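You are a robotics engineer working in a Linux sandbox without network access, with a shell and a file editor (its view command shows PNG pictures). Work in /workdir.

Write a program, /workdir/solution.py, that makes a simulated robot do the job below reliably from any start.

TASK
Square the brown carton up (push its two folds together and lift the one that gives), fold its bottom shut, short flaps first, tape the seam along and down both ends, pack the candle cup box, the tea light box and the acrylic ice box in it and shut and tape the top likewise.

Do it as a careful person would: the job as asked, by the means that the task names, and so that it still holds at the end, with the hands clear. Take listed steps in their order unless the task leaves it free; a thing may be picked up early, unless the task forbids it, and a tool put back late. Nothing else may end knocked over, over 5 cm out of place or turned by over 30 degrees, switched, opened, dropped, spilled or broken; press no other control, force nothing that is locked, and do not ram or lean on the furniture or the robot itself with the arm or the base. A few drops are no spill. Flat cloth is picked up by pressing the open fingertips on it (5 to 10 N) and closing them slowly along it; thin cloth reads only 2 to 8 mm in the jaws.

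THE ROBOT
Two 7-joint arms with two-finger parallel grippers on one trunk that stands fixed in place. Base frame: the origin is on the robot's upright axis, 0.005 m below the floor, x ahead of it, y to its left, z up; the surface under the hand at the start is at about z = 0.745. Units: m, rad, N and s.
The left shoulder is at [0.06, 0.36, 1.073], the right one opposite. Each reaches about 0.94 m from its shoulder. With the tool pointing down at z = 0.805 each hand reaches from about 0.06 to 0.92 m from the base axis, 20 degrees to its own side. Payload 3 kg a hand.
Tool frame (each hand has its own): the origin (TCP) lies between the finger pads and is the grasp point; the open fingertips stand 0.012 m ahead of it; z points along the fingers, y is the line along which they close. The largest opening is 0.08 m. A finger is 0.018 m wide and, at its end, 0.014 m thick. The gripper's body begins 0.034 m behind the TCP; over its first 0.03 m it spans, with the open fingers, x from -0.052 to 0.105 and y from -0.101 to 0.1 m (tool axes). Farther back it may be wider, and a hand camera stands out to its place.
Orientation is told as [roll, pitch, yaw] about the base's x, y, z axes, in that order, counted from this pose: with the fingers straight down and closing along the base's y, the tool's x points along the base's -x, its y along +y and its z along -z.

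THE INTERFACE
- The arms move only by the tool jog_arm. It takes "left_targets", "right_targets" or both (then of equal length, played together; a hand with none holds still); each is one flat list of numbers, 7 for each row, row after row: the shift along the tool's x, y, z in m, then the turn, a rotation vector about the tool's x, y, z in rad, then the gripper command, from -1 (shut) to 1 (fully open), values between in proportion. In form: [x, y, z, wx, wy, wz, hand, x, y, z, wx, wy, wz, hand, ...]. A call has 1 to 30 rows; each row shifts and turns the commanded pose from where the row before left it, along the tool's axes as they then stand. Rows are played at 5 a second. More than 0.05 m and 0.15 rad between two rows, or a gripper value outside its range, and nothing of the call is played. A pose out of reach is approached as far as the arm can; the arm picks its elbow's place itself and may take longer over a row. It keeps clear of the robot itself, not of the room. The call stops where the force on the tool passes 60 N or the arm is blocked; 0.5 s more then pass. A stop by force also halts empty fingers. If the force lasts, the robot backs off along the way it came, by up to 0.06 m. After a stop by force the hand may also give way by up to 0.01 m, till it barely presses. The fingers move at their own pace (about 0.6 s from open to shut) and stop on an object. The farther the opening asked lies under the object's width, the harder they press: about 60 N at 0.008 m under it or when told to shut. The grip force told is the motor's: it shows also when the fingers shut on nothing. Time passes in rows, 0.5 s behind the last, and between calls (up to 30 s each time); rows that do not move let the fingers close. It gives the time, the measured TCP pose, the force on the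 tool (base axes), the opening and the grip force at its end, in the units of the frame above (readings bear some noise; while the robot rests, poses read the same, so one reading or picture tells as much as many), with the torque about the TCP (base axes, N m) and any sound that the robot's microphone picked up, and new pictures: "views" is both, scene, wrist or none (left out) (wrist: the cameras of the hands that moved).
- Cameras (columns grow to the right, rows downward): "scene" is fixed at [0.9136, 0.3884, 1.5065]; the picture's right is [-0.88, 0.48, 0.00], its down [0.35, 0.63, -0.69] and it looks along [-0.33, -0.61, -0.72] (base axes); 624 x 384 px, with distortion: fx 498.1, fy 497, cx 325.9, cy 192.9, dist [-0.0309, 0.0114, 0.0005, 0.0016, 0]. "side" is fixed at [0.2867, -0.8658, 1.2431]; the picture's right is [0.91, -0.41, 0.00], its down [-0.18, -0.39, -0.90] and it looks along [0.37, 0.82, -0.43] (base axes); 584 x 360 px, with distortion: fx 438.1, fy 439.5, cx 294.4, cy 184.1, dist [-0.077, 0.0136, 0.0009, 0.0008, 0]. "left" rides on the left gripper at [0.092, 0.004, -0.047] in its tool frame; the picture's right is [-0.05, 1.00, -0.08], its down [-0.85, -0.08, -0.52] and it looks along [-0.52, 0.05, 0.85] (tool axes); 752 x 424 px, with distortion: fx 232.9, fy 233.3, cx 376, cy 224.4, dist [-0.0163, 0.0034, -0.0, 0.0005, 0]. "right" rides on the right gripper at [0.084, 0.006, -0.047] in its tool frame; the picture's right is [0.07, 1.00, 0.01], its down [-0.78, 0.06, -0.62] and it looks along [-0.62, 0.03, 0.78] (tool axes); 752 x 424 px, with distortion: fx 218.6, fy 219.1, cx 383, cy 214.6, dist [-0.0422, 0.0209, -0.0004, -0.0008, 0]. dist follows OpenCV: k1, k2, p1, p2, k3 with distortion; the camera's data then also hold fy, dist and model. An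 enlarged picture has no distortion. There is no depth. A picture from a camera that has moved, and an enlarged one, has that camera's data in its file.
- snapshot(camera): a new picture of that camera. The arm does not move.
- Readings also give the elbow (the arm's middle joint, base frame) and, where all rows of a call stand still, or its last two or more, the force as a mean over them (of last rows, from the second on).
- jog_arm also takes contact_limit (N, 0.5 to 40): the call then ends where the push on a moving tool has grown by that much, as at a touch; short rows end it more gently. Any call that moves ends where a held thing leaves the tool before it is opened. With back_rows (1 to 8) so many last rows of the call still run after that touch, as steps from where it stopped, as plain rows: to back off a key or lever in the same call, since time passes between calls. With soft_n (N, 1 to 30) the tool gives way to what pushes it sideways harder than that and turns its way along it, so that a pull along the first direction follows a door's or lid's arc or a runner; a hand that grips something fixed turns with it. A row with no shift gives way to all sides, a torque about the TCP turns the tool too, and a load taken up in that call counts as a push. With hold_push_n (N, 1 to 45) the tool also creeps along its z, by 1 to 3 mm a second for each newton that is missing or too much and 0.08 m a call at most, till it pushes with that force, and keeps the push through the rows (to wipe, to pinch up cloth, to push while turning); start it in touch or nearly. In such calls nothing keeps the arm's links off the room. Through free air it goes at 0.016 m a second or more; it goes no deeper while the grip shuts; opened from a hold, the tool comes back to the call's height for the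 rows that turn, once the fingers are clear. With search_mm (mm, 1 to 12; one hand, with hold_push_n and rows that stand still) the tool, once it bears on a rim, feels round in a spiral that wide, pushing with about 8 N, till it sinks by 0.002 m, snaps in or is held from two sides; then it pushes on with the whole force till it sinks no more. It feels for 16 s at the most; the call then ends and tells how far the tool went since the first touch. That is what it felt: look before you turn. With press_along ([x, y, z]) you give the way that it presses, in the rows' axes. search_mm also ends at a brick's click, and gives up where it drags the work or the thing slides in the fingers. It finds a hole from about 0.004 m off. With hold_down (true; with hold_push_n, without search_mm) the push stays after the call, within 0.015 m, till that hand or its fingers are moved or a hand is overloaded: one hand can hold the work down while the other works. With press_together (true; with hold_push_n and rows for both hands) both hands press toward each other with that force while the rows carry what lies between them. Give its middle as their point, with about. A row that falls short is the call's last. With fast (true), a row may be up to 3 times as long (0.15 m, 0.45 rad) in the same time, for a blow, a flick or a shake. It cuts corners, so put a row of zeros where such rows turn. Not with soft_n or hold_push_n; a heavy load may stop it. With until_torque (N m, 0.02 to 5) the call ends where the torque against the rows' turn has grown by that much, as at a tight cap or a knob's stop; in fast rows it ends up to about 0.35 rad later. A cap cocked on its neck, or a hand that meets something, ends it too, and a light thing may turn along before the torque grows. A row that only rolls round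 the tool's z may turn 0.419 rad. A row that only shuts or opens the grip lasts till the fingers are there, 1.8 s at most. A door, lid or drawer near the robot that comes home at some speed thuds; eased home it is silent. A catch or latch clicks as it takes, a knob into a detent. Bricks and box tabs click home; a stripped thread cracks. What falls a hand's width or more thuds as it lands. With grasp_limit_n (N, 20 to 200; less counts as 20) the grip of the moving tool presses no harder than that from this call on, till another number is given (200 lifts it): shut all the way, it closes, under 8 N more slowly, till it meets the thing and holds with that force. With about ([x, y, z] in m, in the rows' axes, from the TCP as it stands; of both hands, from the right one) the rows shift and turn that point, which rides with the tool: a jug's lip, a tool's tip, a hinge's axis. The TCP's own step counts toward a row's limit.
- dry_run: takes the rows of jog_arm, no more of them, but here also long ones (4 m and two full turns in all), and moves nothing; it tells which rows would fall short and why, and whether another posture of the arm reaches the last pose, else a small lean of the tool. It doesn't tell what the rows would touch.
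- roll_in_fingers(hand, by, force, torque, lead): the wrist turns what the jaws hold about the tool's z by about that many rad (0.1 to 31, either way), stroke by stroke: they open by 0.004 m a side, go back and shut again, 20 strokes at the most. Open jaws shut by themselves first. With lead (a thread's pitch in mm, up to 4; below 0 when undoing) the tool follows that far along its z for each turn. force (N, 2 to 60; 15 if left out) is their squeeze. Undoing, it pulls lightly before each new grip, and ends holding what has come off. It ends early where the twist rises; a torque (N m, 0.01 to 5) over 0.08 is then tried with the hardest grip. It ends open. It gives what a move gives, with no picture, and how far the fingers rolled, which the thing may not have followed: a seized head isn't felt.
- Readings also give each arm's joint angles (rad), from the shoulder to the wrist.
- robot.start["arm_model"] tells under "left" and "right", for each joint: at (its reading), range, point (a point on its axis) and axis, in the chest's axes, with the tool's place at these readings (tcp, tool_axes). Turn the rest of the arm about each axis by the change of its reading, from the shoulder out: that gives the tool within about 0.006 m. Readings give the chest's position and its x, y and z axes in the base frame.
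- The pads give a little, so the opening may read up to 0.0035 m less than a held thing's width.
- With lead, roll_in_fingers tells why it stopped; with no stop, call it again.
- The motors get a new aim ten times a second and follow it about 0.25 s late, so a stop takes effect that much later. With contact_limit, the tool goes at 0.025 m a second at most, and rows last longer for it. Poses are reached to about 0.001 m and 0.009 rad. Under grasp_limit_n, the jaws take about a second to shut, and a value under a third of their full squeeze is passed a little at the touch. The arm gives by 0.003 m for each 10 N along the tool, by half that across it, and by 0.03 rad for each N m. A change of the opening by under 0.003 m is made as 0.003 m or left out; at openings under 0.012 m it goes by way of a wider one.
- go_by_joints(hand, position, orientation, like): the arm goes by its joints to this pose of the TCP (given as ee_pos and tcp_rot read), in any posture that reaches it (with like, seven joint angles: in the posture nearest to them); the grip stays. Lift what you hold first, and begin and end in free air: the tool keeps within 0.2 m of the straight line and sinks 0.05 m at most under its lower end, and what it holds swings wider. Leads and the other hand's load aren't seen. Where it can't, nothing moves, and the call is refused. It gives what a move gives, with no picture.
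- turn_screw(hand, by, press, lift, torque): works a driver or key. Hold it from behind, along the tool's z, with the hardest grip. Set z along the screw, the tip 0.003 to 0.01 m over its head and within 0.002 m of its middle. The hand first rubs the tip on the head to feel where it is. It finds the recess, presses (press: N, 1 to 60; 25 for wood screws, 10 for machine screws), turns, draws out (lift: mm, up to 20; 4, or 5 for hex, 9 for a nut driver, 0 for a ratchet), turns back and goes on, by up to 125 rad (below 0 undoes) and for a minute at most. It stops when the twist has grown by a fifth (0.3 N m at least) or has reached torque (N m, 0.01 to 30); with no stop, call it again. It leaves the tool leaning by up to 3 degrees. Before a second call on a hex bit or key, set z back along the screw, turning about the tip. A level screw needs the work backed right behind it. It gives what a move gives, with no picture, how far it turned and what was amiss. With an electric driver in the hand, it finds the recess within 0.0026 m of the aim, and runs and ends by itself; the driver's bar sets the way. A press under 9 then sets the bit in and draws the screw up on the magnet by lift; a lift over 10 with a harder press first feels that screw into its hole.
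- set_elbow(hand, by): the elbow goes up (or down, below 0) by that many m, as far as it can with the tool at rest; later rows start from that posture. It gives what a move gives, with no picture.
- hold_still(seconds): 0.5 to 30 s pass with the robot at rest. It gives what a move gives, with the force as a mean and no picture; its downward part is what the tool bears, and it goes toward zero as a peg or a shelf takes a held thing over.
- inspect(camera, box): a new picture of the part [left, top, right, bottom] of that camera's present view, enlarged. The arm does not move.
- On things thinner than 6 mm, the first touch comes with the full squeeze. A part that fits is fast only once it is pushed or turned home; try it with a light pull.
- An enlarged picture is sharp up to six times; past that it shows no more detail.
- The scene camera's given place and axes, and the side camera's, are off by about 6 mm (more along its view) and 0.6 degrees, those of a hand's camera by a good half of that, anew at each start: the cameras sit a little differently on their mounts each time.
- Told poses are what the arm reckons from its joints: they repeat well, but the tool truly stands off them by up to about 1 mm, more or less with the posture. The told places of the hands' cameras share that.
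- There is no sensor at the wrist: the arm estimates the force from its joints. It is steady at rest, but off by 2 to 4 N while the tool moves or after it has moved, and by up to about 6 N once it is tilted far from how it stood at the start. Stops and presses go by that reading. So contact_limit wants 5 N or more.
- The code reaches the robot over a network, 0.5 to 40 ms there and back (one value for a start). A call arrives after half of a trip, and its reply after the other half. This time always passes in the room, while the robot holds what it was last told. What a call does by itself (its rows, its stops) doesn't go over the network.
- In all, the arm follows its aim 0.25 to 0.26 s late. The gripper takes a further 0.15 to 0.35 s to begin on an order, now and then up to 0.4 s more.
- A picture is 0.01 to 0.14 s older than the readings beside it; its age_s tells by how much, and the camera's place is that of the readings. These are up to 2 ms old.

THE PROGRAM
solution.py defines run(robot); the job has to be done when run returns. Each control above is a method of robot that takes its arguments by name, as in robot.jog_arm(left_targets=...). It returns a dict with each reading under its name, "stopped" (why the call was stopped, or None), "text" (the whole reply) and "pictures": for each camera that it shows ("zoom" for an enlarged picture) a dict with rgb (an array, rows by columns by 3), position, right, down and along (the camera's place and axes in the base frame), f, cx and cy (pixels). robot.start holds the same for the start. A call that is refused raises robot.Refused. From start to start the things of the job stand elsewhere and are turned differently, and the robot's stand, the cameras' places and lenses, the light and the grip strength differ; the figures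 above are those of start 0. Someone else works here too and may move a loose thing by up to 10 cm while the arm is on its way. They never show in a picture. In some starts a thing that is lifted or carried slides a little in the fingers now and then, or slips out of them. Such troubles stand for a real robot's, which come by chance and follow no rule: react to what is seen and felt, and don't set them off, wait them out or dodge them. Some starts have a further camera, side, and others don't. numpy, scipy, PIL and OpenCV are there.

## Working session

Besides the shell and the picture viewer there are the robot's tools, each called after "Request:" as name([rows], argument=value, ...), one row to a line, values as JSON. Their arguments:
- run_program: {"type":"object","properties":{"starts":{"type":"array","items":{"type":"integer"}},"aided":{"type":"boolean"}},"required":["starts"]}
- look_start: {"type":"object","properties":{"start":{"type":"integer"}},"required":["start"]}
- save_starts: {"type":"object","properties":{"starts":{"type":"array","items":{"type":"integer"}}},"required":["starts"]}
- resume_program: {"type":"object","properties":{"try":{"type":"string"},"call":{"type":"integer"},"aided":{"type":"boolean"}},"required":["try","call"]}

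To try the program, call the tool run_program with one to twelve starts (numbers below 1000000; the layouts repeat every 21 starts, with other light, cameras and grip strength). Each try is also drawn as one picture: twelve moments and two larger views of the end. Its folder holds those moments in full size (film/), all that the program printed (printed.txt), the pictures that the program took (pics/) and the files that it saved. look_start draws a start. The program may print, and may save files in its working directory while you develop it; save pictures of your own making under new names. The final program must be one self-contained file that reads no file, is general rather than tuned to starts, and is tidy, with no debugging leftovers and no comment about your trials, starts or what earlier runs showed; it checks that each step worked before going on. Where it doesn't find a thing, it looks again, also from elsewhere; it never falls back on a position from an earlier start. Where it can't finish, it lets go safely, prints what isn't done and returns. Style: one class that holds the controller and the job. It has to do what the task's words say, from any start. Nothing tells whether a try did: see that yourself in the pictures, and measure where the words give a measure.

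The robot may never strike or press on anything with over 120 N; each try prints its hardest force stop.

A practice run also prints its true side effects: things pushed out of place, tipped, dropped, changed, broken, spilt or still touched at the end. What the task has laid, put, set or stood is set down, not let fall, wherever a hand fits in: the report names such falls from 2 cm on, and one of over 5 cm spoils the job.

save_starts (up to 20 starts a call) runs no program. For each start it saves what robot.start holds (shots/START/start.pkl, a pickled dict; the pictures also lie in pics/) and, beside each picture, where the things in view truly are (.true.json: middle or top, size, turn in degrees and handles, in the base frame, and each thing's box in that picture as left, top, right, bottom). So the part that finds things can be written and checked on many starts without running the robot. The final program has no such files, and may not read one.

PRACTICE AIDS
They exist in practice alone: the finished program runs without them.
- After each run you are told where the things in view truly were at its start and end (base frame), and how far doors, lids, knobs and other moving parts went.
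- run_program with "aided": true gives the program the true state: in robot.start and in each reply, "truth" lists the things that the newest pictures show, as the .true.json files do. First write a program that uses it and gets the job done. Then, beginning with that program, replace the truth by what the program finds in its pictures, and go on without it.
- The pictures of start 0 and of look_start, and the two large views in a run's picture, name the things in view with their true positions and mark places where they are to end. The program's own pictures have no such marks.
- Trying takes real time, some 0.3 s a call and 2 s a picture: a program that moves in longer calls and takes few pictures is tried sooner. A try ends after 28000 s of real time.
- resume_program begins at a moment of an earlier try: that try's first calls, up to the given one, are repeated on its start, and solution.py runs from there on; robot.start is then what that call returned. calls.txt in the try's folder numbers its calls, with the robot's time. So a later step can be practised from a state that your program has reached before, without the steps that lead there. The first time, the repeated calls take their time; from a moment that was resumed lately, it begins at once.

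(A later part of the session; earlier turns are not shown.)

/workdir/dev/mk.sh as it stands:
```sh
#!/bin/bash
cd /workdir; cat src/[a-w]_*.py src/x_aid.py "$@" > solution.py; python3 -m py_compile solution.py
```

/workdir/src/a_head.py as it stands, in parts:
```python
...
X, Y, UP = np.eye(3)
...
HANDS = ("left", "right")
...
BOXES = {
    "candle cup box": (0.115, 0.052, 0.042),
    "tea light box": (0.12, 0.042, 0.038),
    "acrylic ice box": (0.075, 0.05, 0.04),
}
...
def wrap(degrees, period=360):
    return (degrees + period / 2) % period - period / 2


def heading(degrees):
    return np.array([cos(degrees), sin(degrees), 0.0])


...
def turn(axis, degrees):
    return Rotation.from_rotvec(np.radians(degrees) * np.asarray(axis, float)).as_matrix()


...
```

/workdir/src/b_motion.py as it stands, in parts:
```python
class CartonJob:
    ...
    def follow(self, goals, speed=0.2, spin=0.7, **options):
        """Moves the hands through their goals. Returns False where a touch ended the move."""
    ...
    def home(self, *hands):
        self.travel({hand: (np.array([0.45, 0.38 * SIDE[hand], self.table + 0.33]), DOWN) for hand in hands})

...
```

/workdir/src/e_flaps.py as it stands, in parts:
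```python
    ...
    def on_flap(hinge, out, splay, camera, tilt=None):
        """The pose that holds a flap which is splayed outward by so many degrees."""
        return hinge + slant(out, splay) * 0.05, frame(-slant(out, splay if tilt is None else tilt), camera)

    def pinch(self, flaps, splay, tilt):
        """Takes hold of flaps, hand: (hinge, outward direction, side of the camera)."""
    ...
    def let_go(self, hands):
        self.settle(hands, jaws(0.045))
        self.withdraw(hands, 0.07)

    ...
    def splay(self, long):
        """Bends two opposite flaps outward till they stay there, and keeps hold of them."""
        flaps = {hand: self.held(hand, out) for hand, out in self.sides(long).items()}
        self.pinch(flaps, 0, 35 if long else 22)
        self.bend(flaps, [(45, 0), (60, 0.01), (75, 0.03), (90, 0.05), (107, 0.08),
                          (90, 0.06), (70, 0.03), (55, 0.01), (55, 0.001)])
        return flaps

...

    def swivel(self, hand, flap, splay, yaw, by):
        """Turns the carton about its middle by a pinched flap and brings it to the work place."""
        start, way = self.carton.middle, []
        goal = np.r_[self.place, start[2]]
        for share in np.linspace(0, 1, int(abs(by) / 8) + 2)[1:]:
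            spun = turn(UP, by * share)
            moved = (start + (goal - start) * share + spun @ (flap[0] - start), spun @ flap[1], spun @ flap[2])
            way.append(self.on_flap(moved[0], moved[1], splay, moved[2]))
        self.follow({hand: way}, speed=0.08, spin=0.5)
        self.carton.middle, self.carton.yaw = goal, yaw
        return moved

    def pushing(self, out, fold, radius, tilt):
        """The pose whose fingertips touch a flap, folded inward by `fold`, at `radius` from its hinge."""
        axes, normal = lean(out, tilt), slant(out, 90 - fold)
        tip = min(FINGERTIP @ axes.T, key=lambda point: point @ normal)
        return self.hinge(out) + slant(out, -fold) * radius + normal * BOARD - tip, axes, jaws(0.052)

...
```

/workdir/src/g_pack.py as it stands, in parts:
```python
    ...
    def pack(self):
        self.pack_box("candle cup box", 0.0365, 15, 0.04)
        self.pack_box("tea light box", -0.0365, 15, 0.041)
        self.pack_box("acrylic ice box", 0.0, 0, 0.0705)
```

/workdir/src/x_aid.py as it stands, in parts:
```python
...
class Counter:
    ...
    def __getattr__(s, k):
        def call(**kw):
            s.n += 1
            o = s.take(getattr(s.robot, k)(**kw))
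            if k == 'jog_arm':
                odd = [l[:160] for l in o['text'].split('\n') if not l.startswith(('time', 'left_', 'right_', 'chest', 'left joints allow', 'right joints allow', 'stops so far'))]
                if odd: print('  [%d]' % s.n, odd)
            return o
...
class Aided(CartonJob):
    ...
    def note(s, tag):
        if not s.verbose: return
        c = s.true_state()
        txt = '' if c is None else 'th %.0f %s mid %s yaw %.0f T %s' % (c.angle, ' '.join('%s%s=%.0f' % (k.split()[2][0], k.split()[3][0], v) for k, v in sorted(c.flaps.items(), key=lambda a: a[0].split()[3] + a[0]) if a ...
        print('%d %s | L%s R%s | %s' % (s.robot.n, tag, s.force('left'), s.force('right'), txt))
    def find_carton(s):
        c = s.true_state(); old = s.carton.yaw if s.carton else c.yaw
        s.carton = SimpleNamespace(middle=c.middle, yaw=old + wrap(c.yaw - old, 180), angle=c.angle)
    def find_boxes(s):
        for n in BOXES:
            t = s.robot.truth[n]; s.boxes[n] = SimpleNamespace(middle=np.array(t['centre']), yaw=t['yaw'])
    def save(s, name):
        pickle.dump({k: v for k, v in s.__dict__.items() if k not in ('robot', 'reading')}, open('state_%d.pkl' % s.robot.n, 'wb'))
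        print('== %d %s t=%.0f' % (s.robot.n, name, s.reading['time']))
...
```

Request:
run_program(starts=[16], aided=true)

```text
start 16: the program ran to its end; ended at 14 s after 451 calls; force stops 0; side effects: none; picture: runs/044_start16/film.png
truly, at the start (base frame, m): brown carton middle [0.633, -0.108, 0.739], turned -49.0 degrees; candle cup box middle [0.797, 0.009, 0.758], turned 81.0 degrees; brown carton inside top [0.599, -0.137, 0.808], turned -49.0 degrees; tea light box middle [0.603, 0.132, 0.756], turned 58.0 degrees; acrylic ice box middle [0.516, 0.178, 0.757], turned 110.0 degrees; brown carton left bottom flap middle [0.553, -0.14, 0.745], turned to 0.0 degrees (shut 90.0, open 0.0); brown carton front bottom flap middle [0.568, -0.163, 0.739], turned to 0.0 degrees (shut 90.0, open 0.0); brown carton back bottom flap middle [0.656, -0.266, 0.747], turned to 0.0 degrees (shut 90.0, open 0.0); brown carton right bottom flap middle [0.677, -0.284, 0.741], turned to -0.0 degrees (shut 90.0, open 0.0); brown carton left wall middle [0.615, -0.087, 0.745], turned to 2.0 degrees (shut 90.0, open 0.0); brown carton left top flap middle [0.676, -0.034, 0.745], turned to 0.0 degrees (shut 90.0, open 0.0); brown carton back wall middle [0.72, -0.21, 0.747], turned to 178.0 degrees (shut 90.0, open 0.0); brown carton front top flap middle [0.697, -0.053, 0.739], turned to 0.0 degrees (shut 90.0, open 0.0); red tape gun middle [0.688, -0.446, 0.766], turned -41.0 degrees
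truly, at the end (base frame, m): brown carton middle [0.633, -0.108, 0.739], turned -49.0 degrees; candle cup box middle [0.797, 0.009, 0.758], turned 81.0 degrees; brown carton inside top [0.599, -0.137, 0.808], turned -49.0 degrees; tea light box middle [0.603, 0.132, 0.756], turned 58.0 degrees; acrylic ice box middle [0.516, 0.178, 0.757], turned 110.0 degrees; red tape gun middle [0.688, -0.446, 0.766], turned -41.0 degrees; brown carton back bottom flap middle [0.656, -0.266, 0.747], turned to 0.0 degrees (shut 90.0, open 0.0); brown carton right bottom flap middle [0.677, -0.284, 0.741], turned to -0.0 degrees (shut 90.0, open 0.0); brown carton front bottom flap middle [0.568, -0.163, 0.739], turned to 0.0 degrees (shut 90.0, open 0.0)
truly, parts that move: brown carton left bottom flap turns from 90 (shut) to 0 (open) degrees: 0 at the start, 0 to 0 on the way, 0 at the end; brown carton front bottom flap turns from 90 (shut) to 0 (open) degrees: 0 at the start, 0 to 0 on the way, 0 at the end; brown carton back bottom flap turns from 90 (shut) to 0 (open) degrees: 0 at the start, 0 to 0 on the way, 0 at the end; brown carton right bottom flap turns from 90 (shut) to 0 (open) degrees: -0 at the start, -0 to -0 on the way, -0 at the end; brown carton left wall turns from 90 (shut) to 0 (open) degrees: 2 at the start, 2 to 2 on the way, 2 at the end; brown carton left top flap turns from 90 (shut) to 0 (open) degrees: 0 at the start, 0 to 0 on the way, 0 at the end; brown carton back wall turns from 90 (shut) to 0 (open) degrees: 178 at the start, 178 to 178 on the way, 178 at the end; brown carton front top flap turns from 90 (shut) to 0 (open) degrees: 0 at the start, 0 to 0 on the way, 0 at the end
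[-0.033, 0.239, -0.588, 2.107, 1.21, 2.089, -0.529]
(40, 30, 20, 10, 0, -10, -20, -30)
0.46 0.05 ####.... ####.... 
0.49 0.05 ####.... ####.... 
0.52 0.05 .####... .####... 
0.55 0.05 ..###... ..###... 
0.58 0.05 ...##... ..###... 
0.62 0.05 ....#... ...##... 
0.66 0.05 ........ ....#... 
0.46 -0.05 ##...... ###.#... 
0.49 -0.05 ###.#... ###.#... 
0.52 -0.05 #####... #####... 
0.55 -0.05 .#####.. .#####.. 
0.58 -0.05 ..####.. ..####.. 
0.62 -0.05 ...###.. ...###.. 
0.66 -0.05 ....##.. ....##.. 
0.46 -0.15 ###..... ###..... 
0.49 -0.15 ###..... ####.... 
0.52 -0.15 ####.... ####.#.. 
0.55 -0.15 ####.#.. ######.. 
0.58 -0.15 .######. .######. 
0.62 -0.15 ..#####. ..#####. 
0.66 -0.15 ....###. ....###. 
0.46 -0.25 ####.... ####.... 
0.49 -0.25 ####.... ####.... 
0.52 -0.25 ####.... ####.... 
0.55 -0.25 #####... #####..# 
0.58 -0.25 .####..# ######.# 
0.62 -0.25 ..###### ..###### 
0.66 -0.25 ....#### ....####
```

```bash
cd /workdir && python3 - <<'EOF'
import re
f='src/e_flaps.py'; s=open(f).read()
a=s.index('    def swivel('); b=s.index('    def pushing(')
s=s[:a]+'''    def swivel(self, yaw, splay=0):
        """Turns the carton clockwise to `yaw` by its near flap and slides it to the work place. Keeps hold of the flap."""
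        near = max((heading(self.carton.yaw + angle) for angle in (0, 90, 180, 270)), key=lambda out: -out[0])
        hinge, out, camera = flap = self.hinge(near), near, np.cross(UP, near)
        self.pinch({"left": flap}, splay, max(12, splay - 20))
        start, goal = self.carton.middle, np.r_[self.place, self.carton.middle[2]]
        by, way = -90 + wrap(yaw - self.carton.yaw + 90, 180), []
        for share in np.linspace(0, 1, int(abs(by) / 8) + 2):
            spun = turn(UP, by * share)
            flap = start + (goal - start) * share + spun @ (hinge - start), spun @ out, spun @ camera
            way.append(self.on_flap(flap[0] + UP * 0.001, flap[1], 12, flap[2]))
        self.follow({"left": way}, speed=0.08, spin=0.5)
        self.carton.middle, self.carton.yaw = goal, yaw
        return flap

'''+s[b:]
open(f,'w').write(s)
f='src/x_aid.py'; s=open(f).read()
s=s.replace("if odd: print('  [%d]' % s.n, odd)","if odd: print('  [%d]' % s.n, odd, *[np.round(o[h + '_joint angles'], 1) for h in HANDS if 'reach' in o['text'] and h + ' hand out' in o['text']])")
open(f,'w').write(s)
EOF
cat > dev/t1.py <<'EOF'
def run(robot):
    j=Aided(Counter(robot,374)); j.table=0.7433; j.find_carton(); j.find_boxes(); j.place=np.array([0.57,-0.13])
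    j.home(*HANDS)
    j.swivel(-90); j.note('turned'); j.let_go(['left']); j.home('left'); j.find_carton(); j.save('turned')
    j.splay(False); j.note('splayed'); j.let_go(HANDS); j.home(*HANDS); j.note('free'); j.find_carton(); j.find_boxes(); j.save('pack')
    j.pack(); j.find_carton(); j.save('packed')
    print([(n,j.robot.truth[n]['centre'],j.robot.truth[n]['yaw'],j.robot.truth[n]['tilt']) for n in BOXES])
EOF
dev/mk.sh dev/t1.py
```

```text
(no output)
```

Request:
resume_program(try="042_start0", call=374, aided=true)

```text
start 0: the program crashed; ended at 338 s after 4 calls; force stops 0; side effects: none; picture: runs/045_start0/film.png
truly, at the start (base frame, m): brown carton middle [0.578, -0.151, 0.747], turned -114.0 degrees; candle cup box middle [0.765, 0.006, 0.766], turned -137.0 degrees; brown carton inside top [0.537, -0.133, 0.816], turned -114.0 degrees; tea light box middle [0.529, 0.085, 0.764], turned 107.0 degrees; acrylic ice box middle [0.431, 0.057, 0.765], turned -87.0 degrees; brown carton back top flap middle [0.601, -0.309, 0.755], turned to 0.0 degrees (shut 90.0, open 0.0); brown carton right top flap middle [0.587, -0.333, 0.749], turned to -0.0 degrees (shut 90.0, open 0.0); brown carton back wall middle [0.523, -0.275, 0.755], turned to 178.0 degrees (shut 90.0, open 0.0); brown carton right wall middle [0.512, -0.3, 0.749], turned to 2.0 degrees (shut 90.0, open 0.0); red tape gun middle [0.661, -0.464, 0.774], turned 61.0 degrees; brown carton front top flap middle [0.655, -0.185, 0.747], turned to 0.0 degrees (shut 90.0, open 0.0); brown carton left top flap middle [0.663, -0.158, 0.753], turned to 0.0 degrees (shut 90.0, open 0.0); brown carton back bottom flap middle [0.445, -0.241, 0.755], turned to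 0.0 degrees (shut 90.0, open 0.0); brown carton left wall middle [0.589, -0.126, 0.753], turned to 2.0 degrees (shut 90.0, open 0.0); brown carton right bottom flap middle [0.438, -0.267, 0.749], turned to -0.0 degrees (shut 90.0, open 0.0); brown carton front bottom flap middle [0.5, -0.117, 0.747], turned to 0.0 degrees (shut 90.0, open 0.0)
truly, at the end (base frame, m): brown carton middle [0.607, -0.16, 0.797], turned -178.0 degrees; candle cup box middle [0.765, 0.006, 0.766], turned -137.0 degrees; brown carton inside top [0.605, -0.091, 0.753], turned -178.0 degrees; tea light box middle [0.529, 0.085, 0.764], turned 107.0 degrees; acrylic ice box middle [0.403, 0.075, 0.765], turned -115.0 degrees; brown carton right top flap middle [0.504, -0.094, 0.879], turned to -0.6 degrees (shut 90.0, open 0.0); brown carton back top flap middle [0.596, 0.006, 0.868], turned to -53.8 degrees (shut 90.0, open 0.0); brown carton right wall middle [0.505, -0.094, 0.797], turned to 87.1 degrees (shut 90.0, open 0.0); brown carton back wall middle [0.596, -0.022, 0.797], turned to 92.9 degrees (shut 90.0, open 0.0); brown carton left top flap middle [0.699, -0.088, 0.879], turned to -1.1 degrees (shut 90.0, open 0.0); brown carton front top flap middle [0.608, -0.189, 0.867], turned to -56.4 degrees (shut 90.0, open 0.0); brown carton right bottom flap middle [0.539, -0.091, 0.751], turned to 89.9 degrees (shut 90.0, open 0.0); brown carton back bottom flap middle [0.597, -0.056, 0.747], turned to 90.2 degrees (shut 90.0, open 0.0); brown carton left wall middle [0.698, -0.088, 0.797], turned to 87.1 degrees (shut 90.0, open 0.0); brown carton front bottom flap middle [0.606, -0.126, 0.747], turned to 90.2 degrees (shut 90.0, open 0.0); brown carton left bottom flap middle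 [0.664, -0.091, 0.751], turned to 89.9 degrees (shut 90.0, open 0.0)
truly, parts that move: brown carton back top flap turns from 90 (shut) to 0 (open) degrees: 0 at the start, -53.8 to 0 on the way, -53.8 at the end; brown carton right top flap turns from 90 (shut) to 0 (open) degrees: -0 at the start, -0.6 to -0 on the way, -0.6 at the end; brown carton back wall turns from 90 (shut) to 0 (open) degrees: 178 at the start, 92.9 to 178 on the way, 92.9 at the end; brown carton right wall turns from 90 (shut) to 0 (open) degrees: 2 at the start, 2 to 87.1 on the way, 87.1 at the end; brown carton front top flap turns from 90 (shut) to 0 (open) degrees: 0 at the start, -56.4 to 0 on the way, -56.4 at the end; brown carton left top flap turns from 90 (shut) to 0 (open) degrees: 0 at the start, -1.1 to 0 on the way, -1.1 at the end; brown carton back bottom flap turns from 90 (shut) to 0 (open) degrees: 0 at the start, 0 to 90.2 on the way, 90.2 at the end; brown carton left wall turns from 90 (shut) to 0 (open) degrees: 2 at the start, 2 to 87.1 on the way, 87.1 at the end
  [378] ['left hand out of reach, approached as far as the arm can: row 12 (row 12: joint 3, 7 at its end (1 is at the shoulder); short by 0.025 m and 0.087 rad)'] [-1.8  0.   2.5  2.2 -0.2  0.9  2.1]
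Traceback (most recent call last):
  File "solution.py", line 441, in run
    j.swivel(-90); j.note('turned'); j.let_go(['left']); j.home('left'); j.find_carton(); j.save('turned')
    ~~~~~~~~^^^^^
  File "solution.py", line 257, in swivel
    self.pinch({"left": flap}, splay, max(12, splay - 20))
    ~~~~~~~~~~^^^^^^^^^^^^^^^^^^^^^^^^^^^^^^^^^^^^^^^^^^^^
  File "solution.py", line 217, in pinch
    self.travel({hand: (p - axes[:, 2] * 0.07, axes, jaws(0.06)) for hand, (p, axes) in poses.items()})
    ~~~~~~~~~~~^^^^^^^^^^^^^^^^^^^^^^^^^^^^^^^^^^^^^^^^^^^^^^^^^^^^^^^^^^^^^^^^^^^^^^^^^^^^^^^^^^^^^^^^
  File "solution.py", line 188, in travel
    self.follow({hand: [(self.above(self.aim[hand][0]),), (self.above(goal[0]), *goal[1:]), goal]
    ~~~~~~~~~~~^^^^^^^^^^^^^^^^^^^^^^^^^^^^^^^^^^^^^^^^^^^^^^^^^^^^^^^^^^^^^^^^^^^^^^^^^^^^^^^^^^
  File "solution.py", line 170, in follow
    raise Trouble(stopped or "a pose was out of reach")
<run_path>.Trouble: a pose was out of reach
```

```bash
cd /workdir && ls && ls src dev && wc -l src/* && cat src/a_head.py src/b_motion.py
```

```text
__pycache__
dev
mont.py
pics
runs
shots
show.py
solution.py
src
start0
tmp
dev:
e1.py
e10.py
e11.py
e12.py
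e13.py
e14.py
e15.py
e16.py
e17.py
e18.py
e19.py
e2.py
e20.py
e3.py
e4.py
e5.py
e6.py
e7.py
e8.py
e9.py
ikt.py
kin.py
lay.py
lib.py
mk.sh
scan.py
scan2.py
scan3.py
t1.py
t2.py
vt.py

src:
a_head.py
b_motion.py
e_flaps.py
g_pack.py
x_aid.py
   88 src/a_head.py
  108 src/b_motion.py
  124 src/e_flaps.py
   49 src/g_pack.py
   68 src/x_aid.py
  437 total
"""Erects a flat carton, tapes its bottom, packs three boxes into it and tapes its top."""
from types import SimpleNamespace

import cv2
import numpy as np
from scipy.spatial.transform import Rotation

X, Y, UP = np.eye(3)
DOWN = np.diag([-1.0, 1.0, -1.0])
HANDS = ("left", "right")
SIDE = {"left": 1.0, "right": -1.0}
OPEN, SHUT = 1.0, -1.0

# The carton, in metres: wall lengths, hinge heights over its middle, flaps.
LENGTH, WIDTH, BOARD = 0.19, 0.135, 0.0035
LONG_HINGE, SHORT_HINGE, FLAP = 0.0503, 0.046, 0.0675
TO_FLAP_TIPS, TO_SHUT_FACE = 0.119, 0.0538

BOXES = {
    "candle cup box": (0.115, 0.052, 0.042),
    "tea light box": (0.12, 0.042, 0.038),
    "acrylic ice box": (0.075, 0.05, 0.04),
}

# Tool frame: the edges of a fingertip, and the roller of the tape gun as it is held.
FINGERTIP = np.array([[0.0065, 0, 0.012], [-0.0065, 0, 0.012], [0.009, 0, 0.0095], [-0.009, 0, 0.0095]])
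ROLLER = np.array([-0.1807, -0.0327, 0.0])


class Trouble(Exception):
    """A step did not give what it should."""


def unit(v):
    return np.asarray(v, float) / np.linalg.norm(v)


def cos(degrees):
    return np.cos(np.radians(degrees))


def sin(degrees):
    return np.sin(np.radians(degrees))


def wrap(degrees, period=360):
    return (degrees + period / 2) % period - period / 2


def heading(degrees):
    return np.array([cos(degrees), sin(degrees), 0.0])


def bearing(v):
    return np.degrees(np.arctan2(v[1], v[0]))


def turn(axis, degrees):
    return Rotation.from_rotvec(np.radians(degrees) * np.asarray(axis, float)).as_matrix()


def frame(z, x):
    """The axes whose z is given and whose x lies nearest to the given one."""
    z = unit(z)
    x = unit(x - z * (x @ z))
    return np.column_stack([x, np.cross(z, x), z])


def slant(out, degrees):
    """The upright, leant toward `out`."""
    return UP * cos(degrees) + out * sin(degrees)


def lean(out, degrees):
    """A tool that points down, its wrist and its camera leant toward `out`."""
    return frame(-slant(out, degrees), slant(out, degrees + 90))


def touching(point, normal, axes):
    """The tool position at which the fingertips touch a plane at `point`."""
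    tip = axes[:, 2] * 0.012
    return point - tip + normal * (tip @ normal - min(FINGERTIP @ axes.T @ normal))


def jaws(opening):
    return float(np.clip(opening / 0.04 - 1, -1, 1))


class CartonJob:
    """Drives the two arms through the whole job."""

    def __init__(self, robot):
        self.robot = robot
        self.reading = robot.start
        self.aim = {hand: self.pose(hand) for hand in HANDS}
        self.grip = {hand: OPEN for hand in HANDS}
        self.table = None
        self.carton = None
        self.boxes = {}
        self.gun = None

    # ------------------------------------------------------------------ moving

    def pose(self, hand):
        axes = Rotation.from_euler("xyz", self.reading[hand + "_tcp_rot"]).as_matrix() @ DOWN
        return np.array(self.reading[hand + "_ee_pos"]), axes

    def force(self, hand):
        return np.array(self.reading[hand + "_ft_force"])

    def gap(self, hand):
        return self.reading[hand + "_finger_gap"]

    @staticmethod
    def shoulder(hand):
        return np.array([0.06, 0.36 * SIDE[hand], 1.073])

    def swing_and_roll(self, hand, position, axes):
        """Splits an orientation into a tilt and a roll that stays in the wrist's range."""
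        normal = np.cross(-UP, axes[:, 2])
        tilt = normal / max(np.linalg.norm(normal), 1e-9) * np.arccos(np.clip(-axes[2, 2], -1, 1))
        level = Rotation.from_rotvec(-tilt).as_matrix() @ axes
        middle = bearing(position - self.shoulder(hand)) + 45
        return np.r_[tilt, np.radians(middle + wrap(bearing(-level[:, 0]) - middle))]

    def rows(self, goals, speed, spin):
        """Divides the ways through the goals, (position, axes, grip) for each hand, into rows."""
        now = {hand: (*self.aim[hand], self.grip[hand]) for hand in goals}
        rows = {hand: [] for hand in goals}
        for stage in zip(*goals.values()):
            legs, count = {}, 1
            for hand, goal in zip(goals, stage):
                start = now[hand]
                goal = tuple(goal) + (None,) * (3 - len(goal))
                end = now[hand] = tuple(a if b is None else b for a, b in zip(start, goal))
                first, last = (self.swing_and_roll(hand, *pose[:2]) for pose in (start, end))
                angle = np.linalg.norm((last - first)[:3]) + abs(last[3] - first[3])
                count = max(count, int(np.ceil(max(np.linalg.norm(end[0] - start[0]) / speed, angle / spin) / 0.2)))
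                legs[hand] = start[0], end[0], first, last, end[2]
            for hand, (here, there, first, last, grip) in legs.items():
                for share in np.arange(1, count + 1) / count:
                    angles = first + (last - first) * share
                    axes = Rotation.from_rotvec(angles[:3]) * Rotation.from_rotvec(UP * angles[3])
                    rows[hand].append((here + (there - here) * share, axes.as_matrix() @ DOWN, grip))
        return rows

    @staticmethod
    def targets(start, rows):
        position, axes = start
        numbers = []
        for there, to_axes, grip in rows:
            numbers += [*axes.T @ (there - position), *Rotation.from_matrix(axes.T @ to_axes).as_rotvec(), grip]
            position, axes = there, to_axes
        return [float(n) for n in numbers]

    def follow(self, goals, speed=0.2, spin=0.7, **options):
        """Moves the hands through their goals. Returns False where a touch ended the move."""
        rows = self.rows(goals, speed, spin)
        for first in range(0, len(next(iter(rows.values()))), 30):
            part = {hand: rows[hand][first:first + 30] for hand in rows}
            targets = {hand + "_targets": self.targets(self.aim[hand], part[hand]) for hand in part}
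            self.reading = self.robot.jog_arm(**targets, **options)
            stopped, short = self.reading["stopped"], "out of reach" in self.reading["text"]
            for hand in part:
                self.aim[hand] = self.pose(hand) if stopped or short else part[hand][-1][:2]
                self.grip[hand] = part[hand][-1][2]
            if stopped and "contact_limit" in options:
                return False
            if stopped or short:
                raise Trouble(stopped or "a pose was out of reach")
        return True

    def move(self, goals, **options):
        return self.follow({hand: [goal] for hand, goal in goals.items()}, **options)

    def shift(self, hands, by, **options):
        return self.move({hand: (self.aim[hand][0] + by,) for hand in hands}, **options)

    def settle(self, hands=HANDS, grip=None, **options):
        """Lets the hands rest, so that their forces read true, and sets their fingers."""
        self.follow({hand: [(None, None, grip)] * 3 for hand in hands}, **options)

    def above(self, position):
        return np.r_[position[:2], max(position[2], self.table + 0.3)]

    def travel(self, goals):
        """Goes up, over and down to the goals."""
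        self.follow({hand: [(self.above(self.aim[hand][0]),), (self.above(goal[0]), *goal[1:]), goal]
                     for hand, goal in goals.items()})

    def home(self, *hands):
        self.travel({hand: (np.array([0.45, 0.38 * SIDE[hand], self.table + 0.33]), DOWN) for hand in hands})

    def withdraw(self, hands, distance, speed=0.1):
        self.move({hand: (self.aim[hand][0] - self.aim[hand][1][:, 2] * distance,) for hand in hands}, speed=speed)
```

```bash
cd /workdir && cat src/e_flaps.py src/g_pack.py src/x_aid.py dev/t1.py dev/mk.sh
```

```text
    # ------------------------------------------------------------------ flaps

    def sides(self, long):
        """The outward direction of the long or the short wall that faces each hand."""
        out = heading(self.carton.yaw + (90 if long else 0))
        return {hand: out * np.sign(out[1]) * SIDE[hand] for hand in HANDS}

    def hinge(self, out):
        """The middle of the upper hinge of the wall that faces `out`."""
        long = abs(out @ heading(self.carton.yaw)) < 0.5
        return self.carton.middle + (out * WIDTH / 2 + UP * LONG_HINGE if long else out * LENGTH / 2 + UP * SHORT_HINGE)

    @staticmethod
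    def on_flap(hinge, out, splay, camera, tilt=None):
        """The pose that holds a flap which is splayed outward by so many degrees."""
        return hinge + slant(out, splay) * 0.05, frame(-slant(out, splay if tilt is None else tilt), camera)

    def pinch(self, flaps, splay, tilt):
        """Takes hold of flaps, hand: (hinge, outward direction, side of the camera)."""
        poses = {hand: self.on_flap(hinge, out, splay, camera, tilt) for hand, (hinge, out, camera) in flaps.items()}
        self.travel({hand: (p - axes[:, 2] * 0.07, axes, jaws(0.06)) for hand, (p, axes) in poses.items()})
        self.move(poses, speed=0.08)
        self.move({hand: (*self.on_flap(hinge, out, tilt, camera), SHUT) for hand, (hinge, out, camera) in flaps.items()},
                  speed=0.03)
        self.settle(flaps)
        if not all(0.0015 < self.gap(hand) < 0.006 for hand in flaps):
            raise Trouble("a flap is not in the fingers")

    def let_go(self, hands):
        self.settle(hands, jaws(0.045))
        self.withdraw(hands, 0.07)

    def held(self, hand, out):
        """What pinch needs to know of the flap on the wall that faces `out`."""
        along = np.cross(UP, out)
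        toward = -X if abs(along[0]) > 0.5 else -Y * SIDE[hand]
        return self.hinge(out), out, along * np.sign(along @ toward)

    def bend(self, flaps, stages):
        """Bends pinched flaps through (splay, lift) stages."""
        self.follow({hand: [self.on_flap(hinge + UP * lift, out, splay, camera) for splay, lift in stages]
                     for hand, (hinge, out, camera) in flaps.items()}, speed=0.1, spin=0.5)

    def splay(self, long):
        """Bends two opposite flaps outward till they stay there, and keeps hold of them."""
        flaps = {hand: self.held(hand, out) for hand, out in self.sides(long).items()}
        self.pinch(flaps, 0, 35 if long else 22)
        self.bend(flaps, [(45, 0), (60, 0.01), (75, 0.03), (90, 0.05), (107, 0.08),
                          (90, 0.06), (70, 0.03), (55, 0.01), (55, 0.001)])
        return flaps

    def straighten(self, hand, flap, splay):
        """Bends a pinched flap inward, so that it stands about upright once it is let go."""
        self.bend({hand: flap}, [(angle, 0) for angle in np.linspace(splay, -27, 7)[1:]] + [(-10, 0), (5, 0), (18, 0)])
        self.let_go([hand])

    def swivel(self, yaw, splay=0):
        """Turns the carton clockwise to `yaw` by its near flap and slides it to the work place. Keeps hold of the flap."""
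        near = max((heading(self.carton.yaw + angle) for angle in (0, 90, 180, 270)), key=lambda out: -out[0])
        hinge, out, camera = flap = self.hinge(near), near, np.cross(UP, near)
        self.pinch({"left": flap}, splay, max(12, splay - 20))
        start, goal = self.carton.middle, np.r_[self.place, self.carton.middle[2]]
        by, way = -90 + wrap(yaw - self.carton.yaw + 90, 180), []
        for share in np.linspace(0, 1, int(abs(by) / 8) + 2):
            spun = turn(UP, by * share)
            flap = start + (goal - start) * share + spun @ (hinge - start), spun @ out, spun @ camera
            way.append(self.on_flap(flap[0] + UP * 0.001, flap[1], 12, flap[2]))
        self.follow({"left": way}, speed=0.08, spin=0.5)
        self.carton.middle, self.carton.yaw = goal, yaw
        return flap

    def pushing(self, out, fold, radius, tilt):
        """The pose whose fingertips touch a flap, folded inward by `fold`, at `radius` from its hinge."""
        axes, normal = lean(out, tilt), slant(out, 90 - fold)
        tip = min(FINGERTIP @ axes.T, key=lambda point: point @ normal)
        return self.hinge(out) + slant(out, -fold) * radius + normal * BOARD - tip, axes, jaws(0.052)

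    def holding_shorts(self, hand, height):
        """The pose whose open fingertips stand over both short flaps, so high over their shut place."""
        out = heading(self.carton.yaw + 90)
        out *= np.sign(out @ (Y * SIDE[hand] - X))
        position = self.carton.middle + out * 0.03 + UP * (SHORT_HINGE + BOARD + 0.012 + height)
        return position, frame(-UP, out), OPEN

    def fold_short_flaps(self):
        sides = self.sides(long=False)
        stages = [(-40, 0.05, 35), (0, 0.05, 40), (30, 0.04, 50), (60, 0.024, 57), (90, 0.02, 57), (105, 0.019, 57),
                  (122, 0.018, 55), (90, 0.02, 57), (50, 0.022, 57)]
        way = {hand: [self.pushing(out, *stage) for stage in stages] for hand, out in sides.items()}
        self.travel({hand: (poses[0][0] + sides[hand] * 0.03 + UP * 0.04, *poses[0][1:]) for hand, poses in way.items()})
        self.follow(way, speed=0.04)
        self.withdraw(HANDS, 0.06)
        self.home(*HANDS)
        self.note("shorts pushed")
        self.travel({"right": self.holding_shorts("right", 0.06)})
        self.move({"right": self.holding_shorts("right", -0.028)}, speed=0.04)
        self.note("overbent")
        self.move({"right": self.holding_shorts("right", 0.06)}, speed=0.08)
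        self.home("right")

    def fold_long_flaps(self):
        """Folds the long flaps over the short ones, and leaves the left hand holding both down."""
        sides = self.sides(long=True)
        self.travel({"right": self.holding_shorts("right", 0.06)})
        self.move({"right": self.holding_shorts("right", -0.03)}, speed=0.05)
        start = self.pushing(sides["left"], -40, 0.055, 34)
        self.travel({"left": (start[0] + sides["left"] * 0.03 + UP * 0.03, *start[1:])})
        stages = [((-40, 0.055, 34), -0.03), ((0, 0.058, 37), -0.03), ((20, 0.055, 39), -0.03), ((33, 0.052, 41), -0.03),
                  ((45, 0.05, 43), -0.012), ((70, 0.042, 44), -0.006), ((92, 0.035, 44), -0.006), ((98, 0.035, 44), -0.006)]
        self.follow({"left": [self.pushing(sides["left"], *stage) for stage, _ in stages],
                     "right": [self.holding_shorts("right", height) for _, height in stages]}, speed=0.04)
        self.note("left long")
        self.move({"right": self.holding_shorts("right", 0.12)}, speed=0.1)
        stages = [(-40, 0.055, 32), (0, 0.058, 32), (20, 0.055, 35), (45, 0.048, 38), (70, 0.04, 38), (93, 0.035, 38)]
        way = [self.pushing(sides["right"], *stage) for stage in stages]
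        self.follow({"right": [(way[0][0] + sides["right"] * 0.02 + UP * 0.09, *way[0][1:]),
                               (way[0][0] + sides["right"] * 0.02,)]})
        self.follow({"right": way}, speed=0.04)
        self.note("right long")
        self.follow({hand: [self.pushing(out, fold, 0.037, 42) for fold in (80, 65, 45, 35)] for hand, out in sides.items()},
                    speed=0.04)
        self.withdraw(HANDS, 0.06)
        self.home(*HANDS)

    # ------------------------------------------------------------------ boxes

    def stretch(self, hand, position):
        return np.linalg.norm((position - self.shoulder(hand))[:2])

    def take_box(self, hand, name, depth, pitch):
        """Grips a box across its width and lifts it. Returns its middle and axes in the tool frame."""
        box = self.boxes[name]
        size = BOXES[name]
        radial = bearing(box.middle - self.shoulder(hand))
        along = heading(radial + 20 + wrap(box.yaw - radial - 20, 180))
        axes = frame(-slant(along, pitch), -along)
        position = box.middle + UP * (size[2] / 2 - depth) - axes[:, 2] * 0.012
        self.travel({hand: (position + UP * 0.05, axes, jaws(size[1] + 0.018))})
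        if not self.move({hand: (position,)}, speed=0.05, contact_limit=8):
            raise Trouble("the fingers met something beside the " + name)
        self.settle([hand], SHUT, grasp_limit_n=20)
        self.settle([hand])
        self.note("gripped %s" % self.gap(hand))
        if abs(self.gap(hand) - size[1]) > 0.005:
            raise Trouble("the %s is not in the fingers" % name)
        self.shift([hand], UP * 0.06, speed=0.08)
        return axes.T @ (box.middle - position), axes.T @ frame(UP, along)

    def pack_box(self, name, offset, roll, height):
        """Sets a box crosswise into the carton, `offset` from its middle; a rolled hand dips into the opening."""
        box, carton = self.boxes[name], self.carton
        hand = min(HANDS, key=lambda h: max(self.stretch(h, box.middle), self.stretch(h, carton.middle) + 0.04))
        middle, own_axes = self.take_box(hand, name, 0.015, 12 if roll else 0)
        left = self.sides(long=False)["left"]
        away = np.cross(left, UP)
        axes = frame(slant(-left * np.sign(offset), roll), away) @ own_axes.T
        goal = np.r_[(carton.middle + left * offset)[:2], self.table + height]
        position = goal - axes @ middle
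        self.travel({hand: (position + UP * 0.11, axes)})
        self.move({hand: (position + UP * 0.075,)}, speed=0.08)
        reached = self.move({hand: (position,)}, speed=0.05, contact_limit=8)
        self.note("lowered %s %.4f" % (reached, self.pose(hand)[0][2] - position[2]))
        self.settle([hand], jaws(BOXES[name][1] + 0.007))
        self.withdraw([hand], 0.03, speed=0.05)
        self.shift([hand], UP * 0.1)
        self.note("packed")
        self.home(hand)

    def pack(self):
        self.pack_box("candle cup box", 0.0365, 15, 0.04)
        self.pack_box("tea light box", -0.0365, 15, 0.041)
        self.pack_box("acrylic ice box", 0.0, 0, 0.0705)

import pickle, os
np.set_printoptions(precision=4, suppress=True, linewidth=200)


class Counter:
    def __init__(s, robot, base):
        s.robot, s.n, s.start, s.Refused, s.truth = robot, base, robot.start, robot.Refused, {}
        s.take(robot.start)
    def take(s, o):
        t = o.get('truth') or []
        for x in (t.get('things', []) if isinstance(t, dict) else t): s.truth[x['name']] = x
        return o
    def __getattr__(s, k):
        def call(**kw):
            s.n += 1
            o = s.take(getattr(s.robot, k)(**kw))
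            if k == 'jog_arm':
                odd = [l[:160] for l in o['text'].split('\n') if not l.startswith(('time', 'left_', 'right_', 'chest', 'left joints allow', 'right joints allow', 'stops so far'))]
                if odd: print('  [%d]' % s.n, odd, *[np.round(o[h + '_joint angles'], 1) for h in HANDS if 'reach' in o['text'] and h + ' hand out' in o['text']])
            return o
        return call


def panel_centres(th, fl):
    w = np.array([np.cos(th), 0, np.sin(th)]); S, T, N = np.eye(3); m = np.array([np.sin(th), 0, -np.cos(th)])
    o = N * 0.00175; W = {'front': (o, N, 0.0503), 'back': (o + w * WIDTH, -N, 0.0503), 'left': (o - S * LENGTH / 2 + w * WIDTH / 2, m, 0.046), 'right': (o + S * LENGTH / 2 + w * WIDTH / 2, -m, 0.046)}
    out = {}
    for k, (c, i, h) in W.items():
        out['brown carton' if k == 'front' else 'brown carton %s wall' % k] = c - i * 0.00175
        for e, sg in (('top', 1), ('bottom', -1)):
            n = 'brown carton %s %s flap' % (k, e); a = np.radians(fl.get(n, 0))
            out[n] = c + T * sg * (h + 0.0342 * np.cos(a)) + i * (0.0342 * np.sin(a) - 0.00175)
    return out


class Aided(CartonJob):
    verbose = True
    def true_state(s, cams=('scene', 'side')):
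        r = s.robot; r.truth = {k: v for k, v in r.truth.items() if 'carton' not in k}
        for c in cams + HANDS:
            if c in HANDS and sum('carton' in k for k in r.truth) > 6 and any('wall' in k for k in r.truth): break
            try: r.snapshot(camera=c)
            except r.Refused: pass
        t = r.truth; fl = {k: v['now'] for k, v in t.items() if 'flap' in k}
        th = [t[k]['now'] for k in ('brown carton left wall', 'brown carton right wall') if k in t] + [180 - t[k]['now'] for k in ('brown carton back wall',) if k in t]
        th = np.radians((th + [88])[0]); M = panel_centres(th, fl); K = [k for k in M if k in t]
        if len(K) < 3: return None
        A = np.array([M[k] for k in K]); B = np.array([t[k]['centre'] for k in K])
        R = Rotation.align_vectors(B - B.mean(0), A - A.mean(0))[0].as_matrix(); o = B.mean(0) - R @ A.mean(0)
        mid = o + R @ (np.array([np.cos(th), 0, np.sin(th)]) * WIDTH / 2 + [0, 0, 0.00175])
        return SimpleNamespace(middle=mid, R=R, origin=o, angle=np.degrees(th), flaps=fl, yaw=bearing(R[:, 0]))
    def note(s, tag):
        if not s.verbose: return
        c = s.true_state()
        txt = '' if c is None else 'th %.0f %s mid %s yaw %.0f T %s' % (c.angle, ' '.join('%s%s=%.0f' % (k.split()[2][0], k.split()[3][0], v) for k, v in sorted(c.flaps.items(), key=lambda a: a[0].split()[3] + a[0]) if abs(v) > 2), np.round(c.middle, 3), c.yaw, np.round(c.R[:, 1], 2))
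        print('%d %s | L%s R%s | %s' % (s.robot.n, tag, s.force('left'), s.force('right'), txt))
    def find_carton(s):
        c = s.true_state(); old = s.carton.yaw if s.carton else c.yaw
        s.carton = SimpleNamespace(middle=c.middle, yaw=old + wrap(c.yaw - old, 180), angle=c.angle)
    def find_boxes(s):
        for n in BOXES:
            t = s.robot.truth[n]; s.boxes[n] = SimpleNamespace(middle=np.array(t['centre']), yaw=t['yaw'])
    def save(s, name):
        pickle.dump({k: v for k, v in s.__dict__.items() if k not in ('robot', 'reading')}, open('state_%d.pkl' % s.robot.n, 'wb'))
        print('== %d %s t=%.0f' % (s.robot.n, name, s.reading['time']))
    def load(s, f):
        s.__dict__.update(pickle.load(open(f, 'rb')))

def run(robot):
    j=Aided(Counter(robot,374)); j.table=0.7433; j.find_carton(); j.find_boxes(); j.place=np.array([0.57,-0.13])
    j.home(*HANDS)
    j.swivel(-90); j.note('turned'); j.let_go(['left']); j.home('left'); j.find_carton(); j.save('turned')
    j.splay(False); j.note('splayed'); j.let_go(HANDS); j.home(*HANDS); j.note('free'); j.find_carton(); j.find_boxes(); j.save('pack')
    j.pack(); j.find_carton(); j.save('packed')
    print([(n,j.robot.truth[n]['centre'],j.robot.truth[n]['yaw'],j.robot.truth[n]['tilt']) for n in BOXES])
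#!/bin/bash
cd /workdir; cat src/[a-w]_*.py src/x_aid.py "$@" > solution.py; python3 -m py_compile solution.py
```

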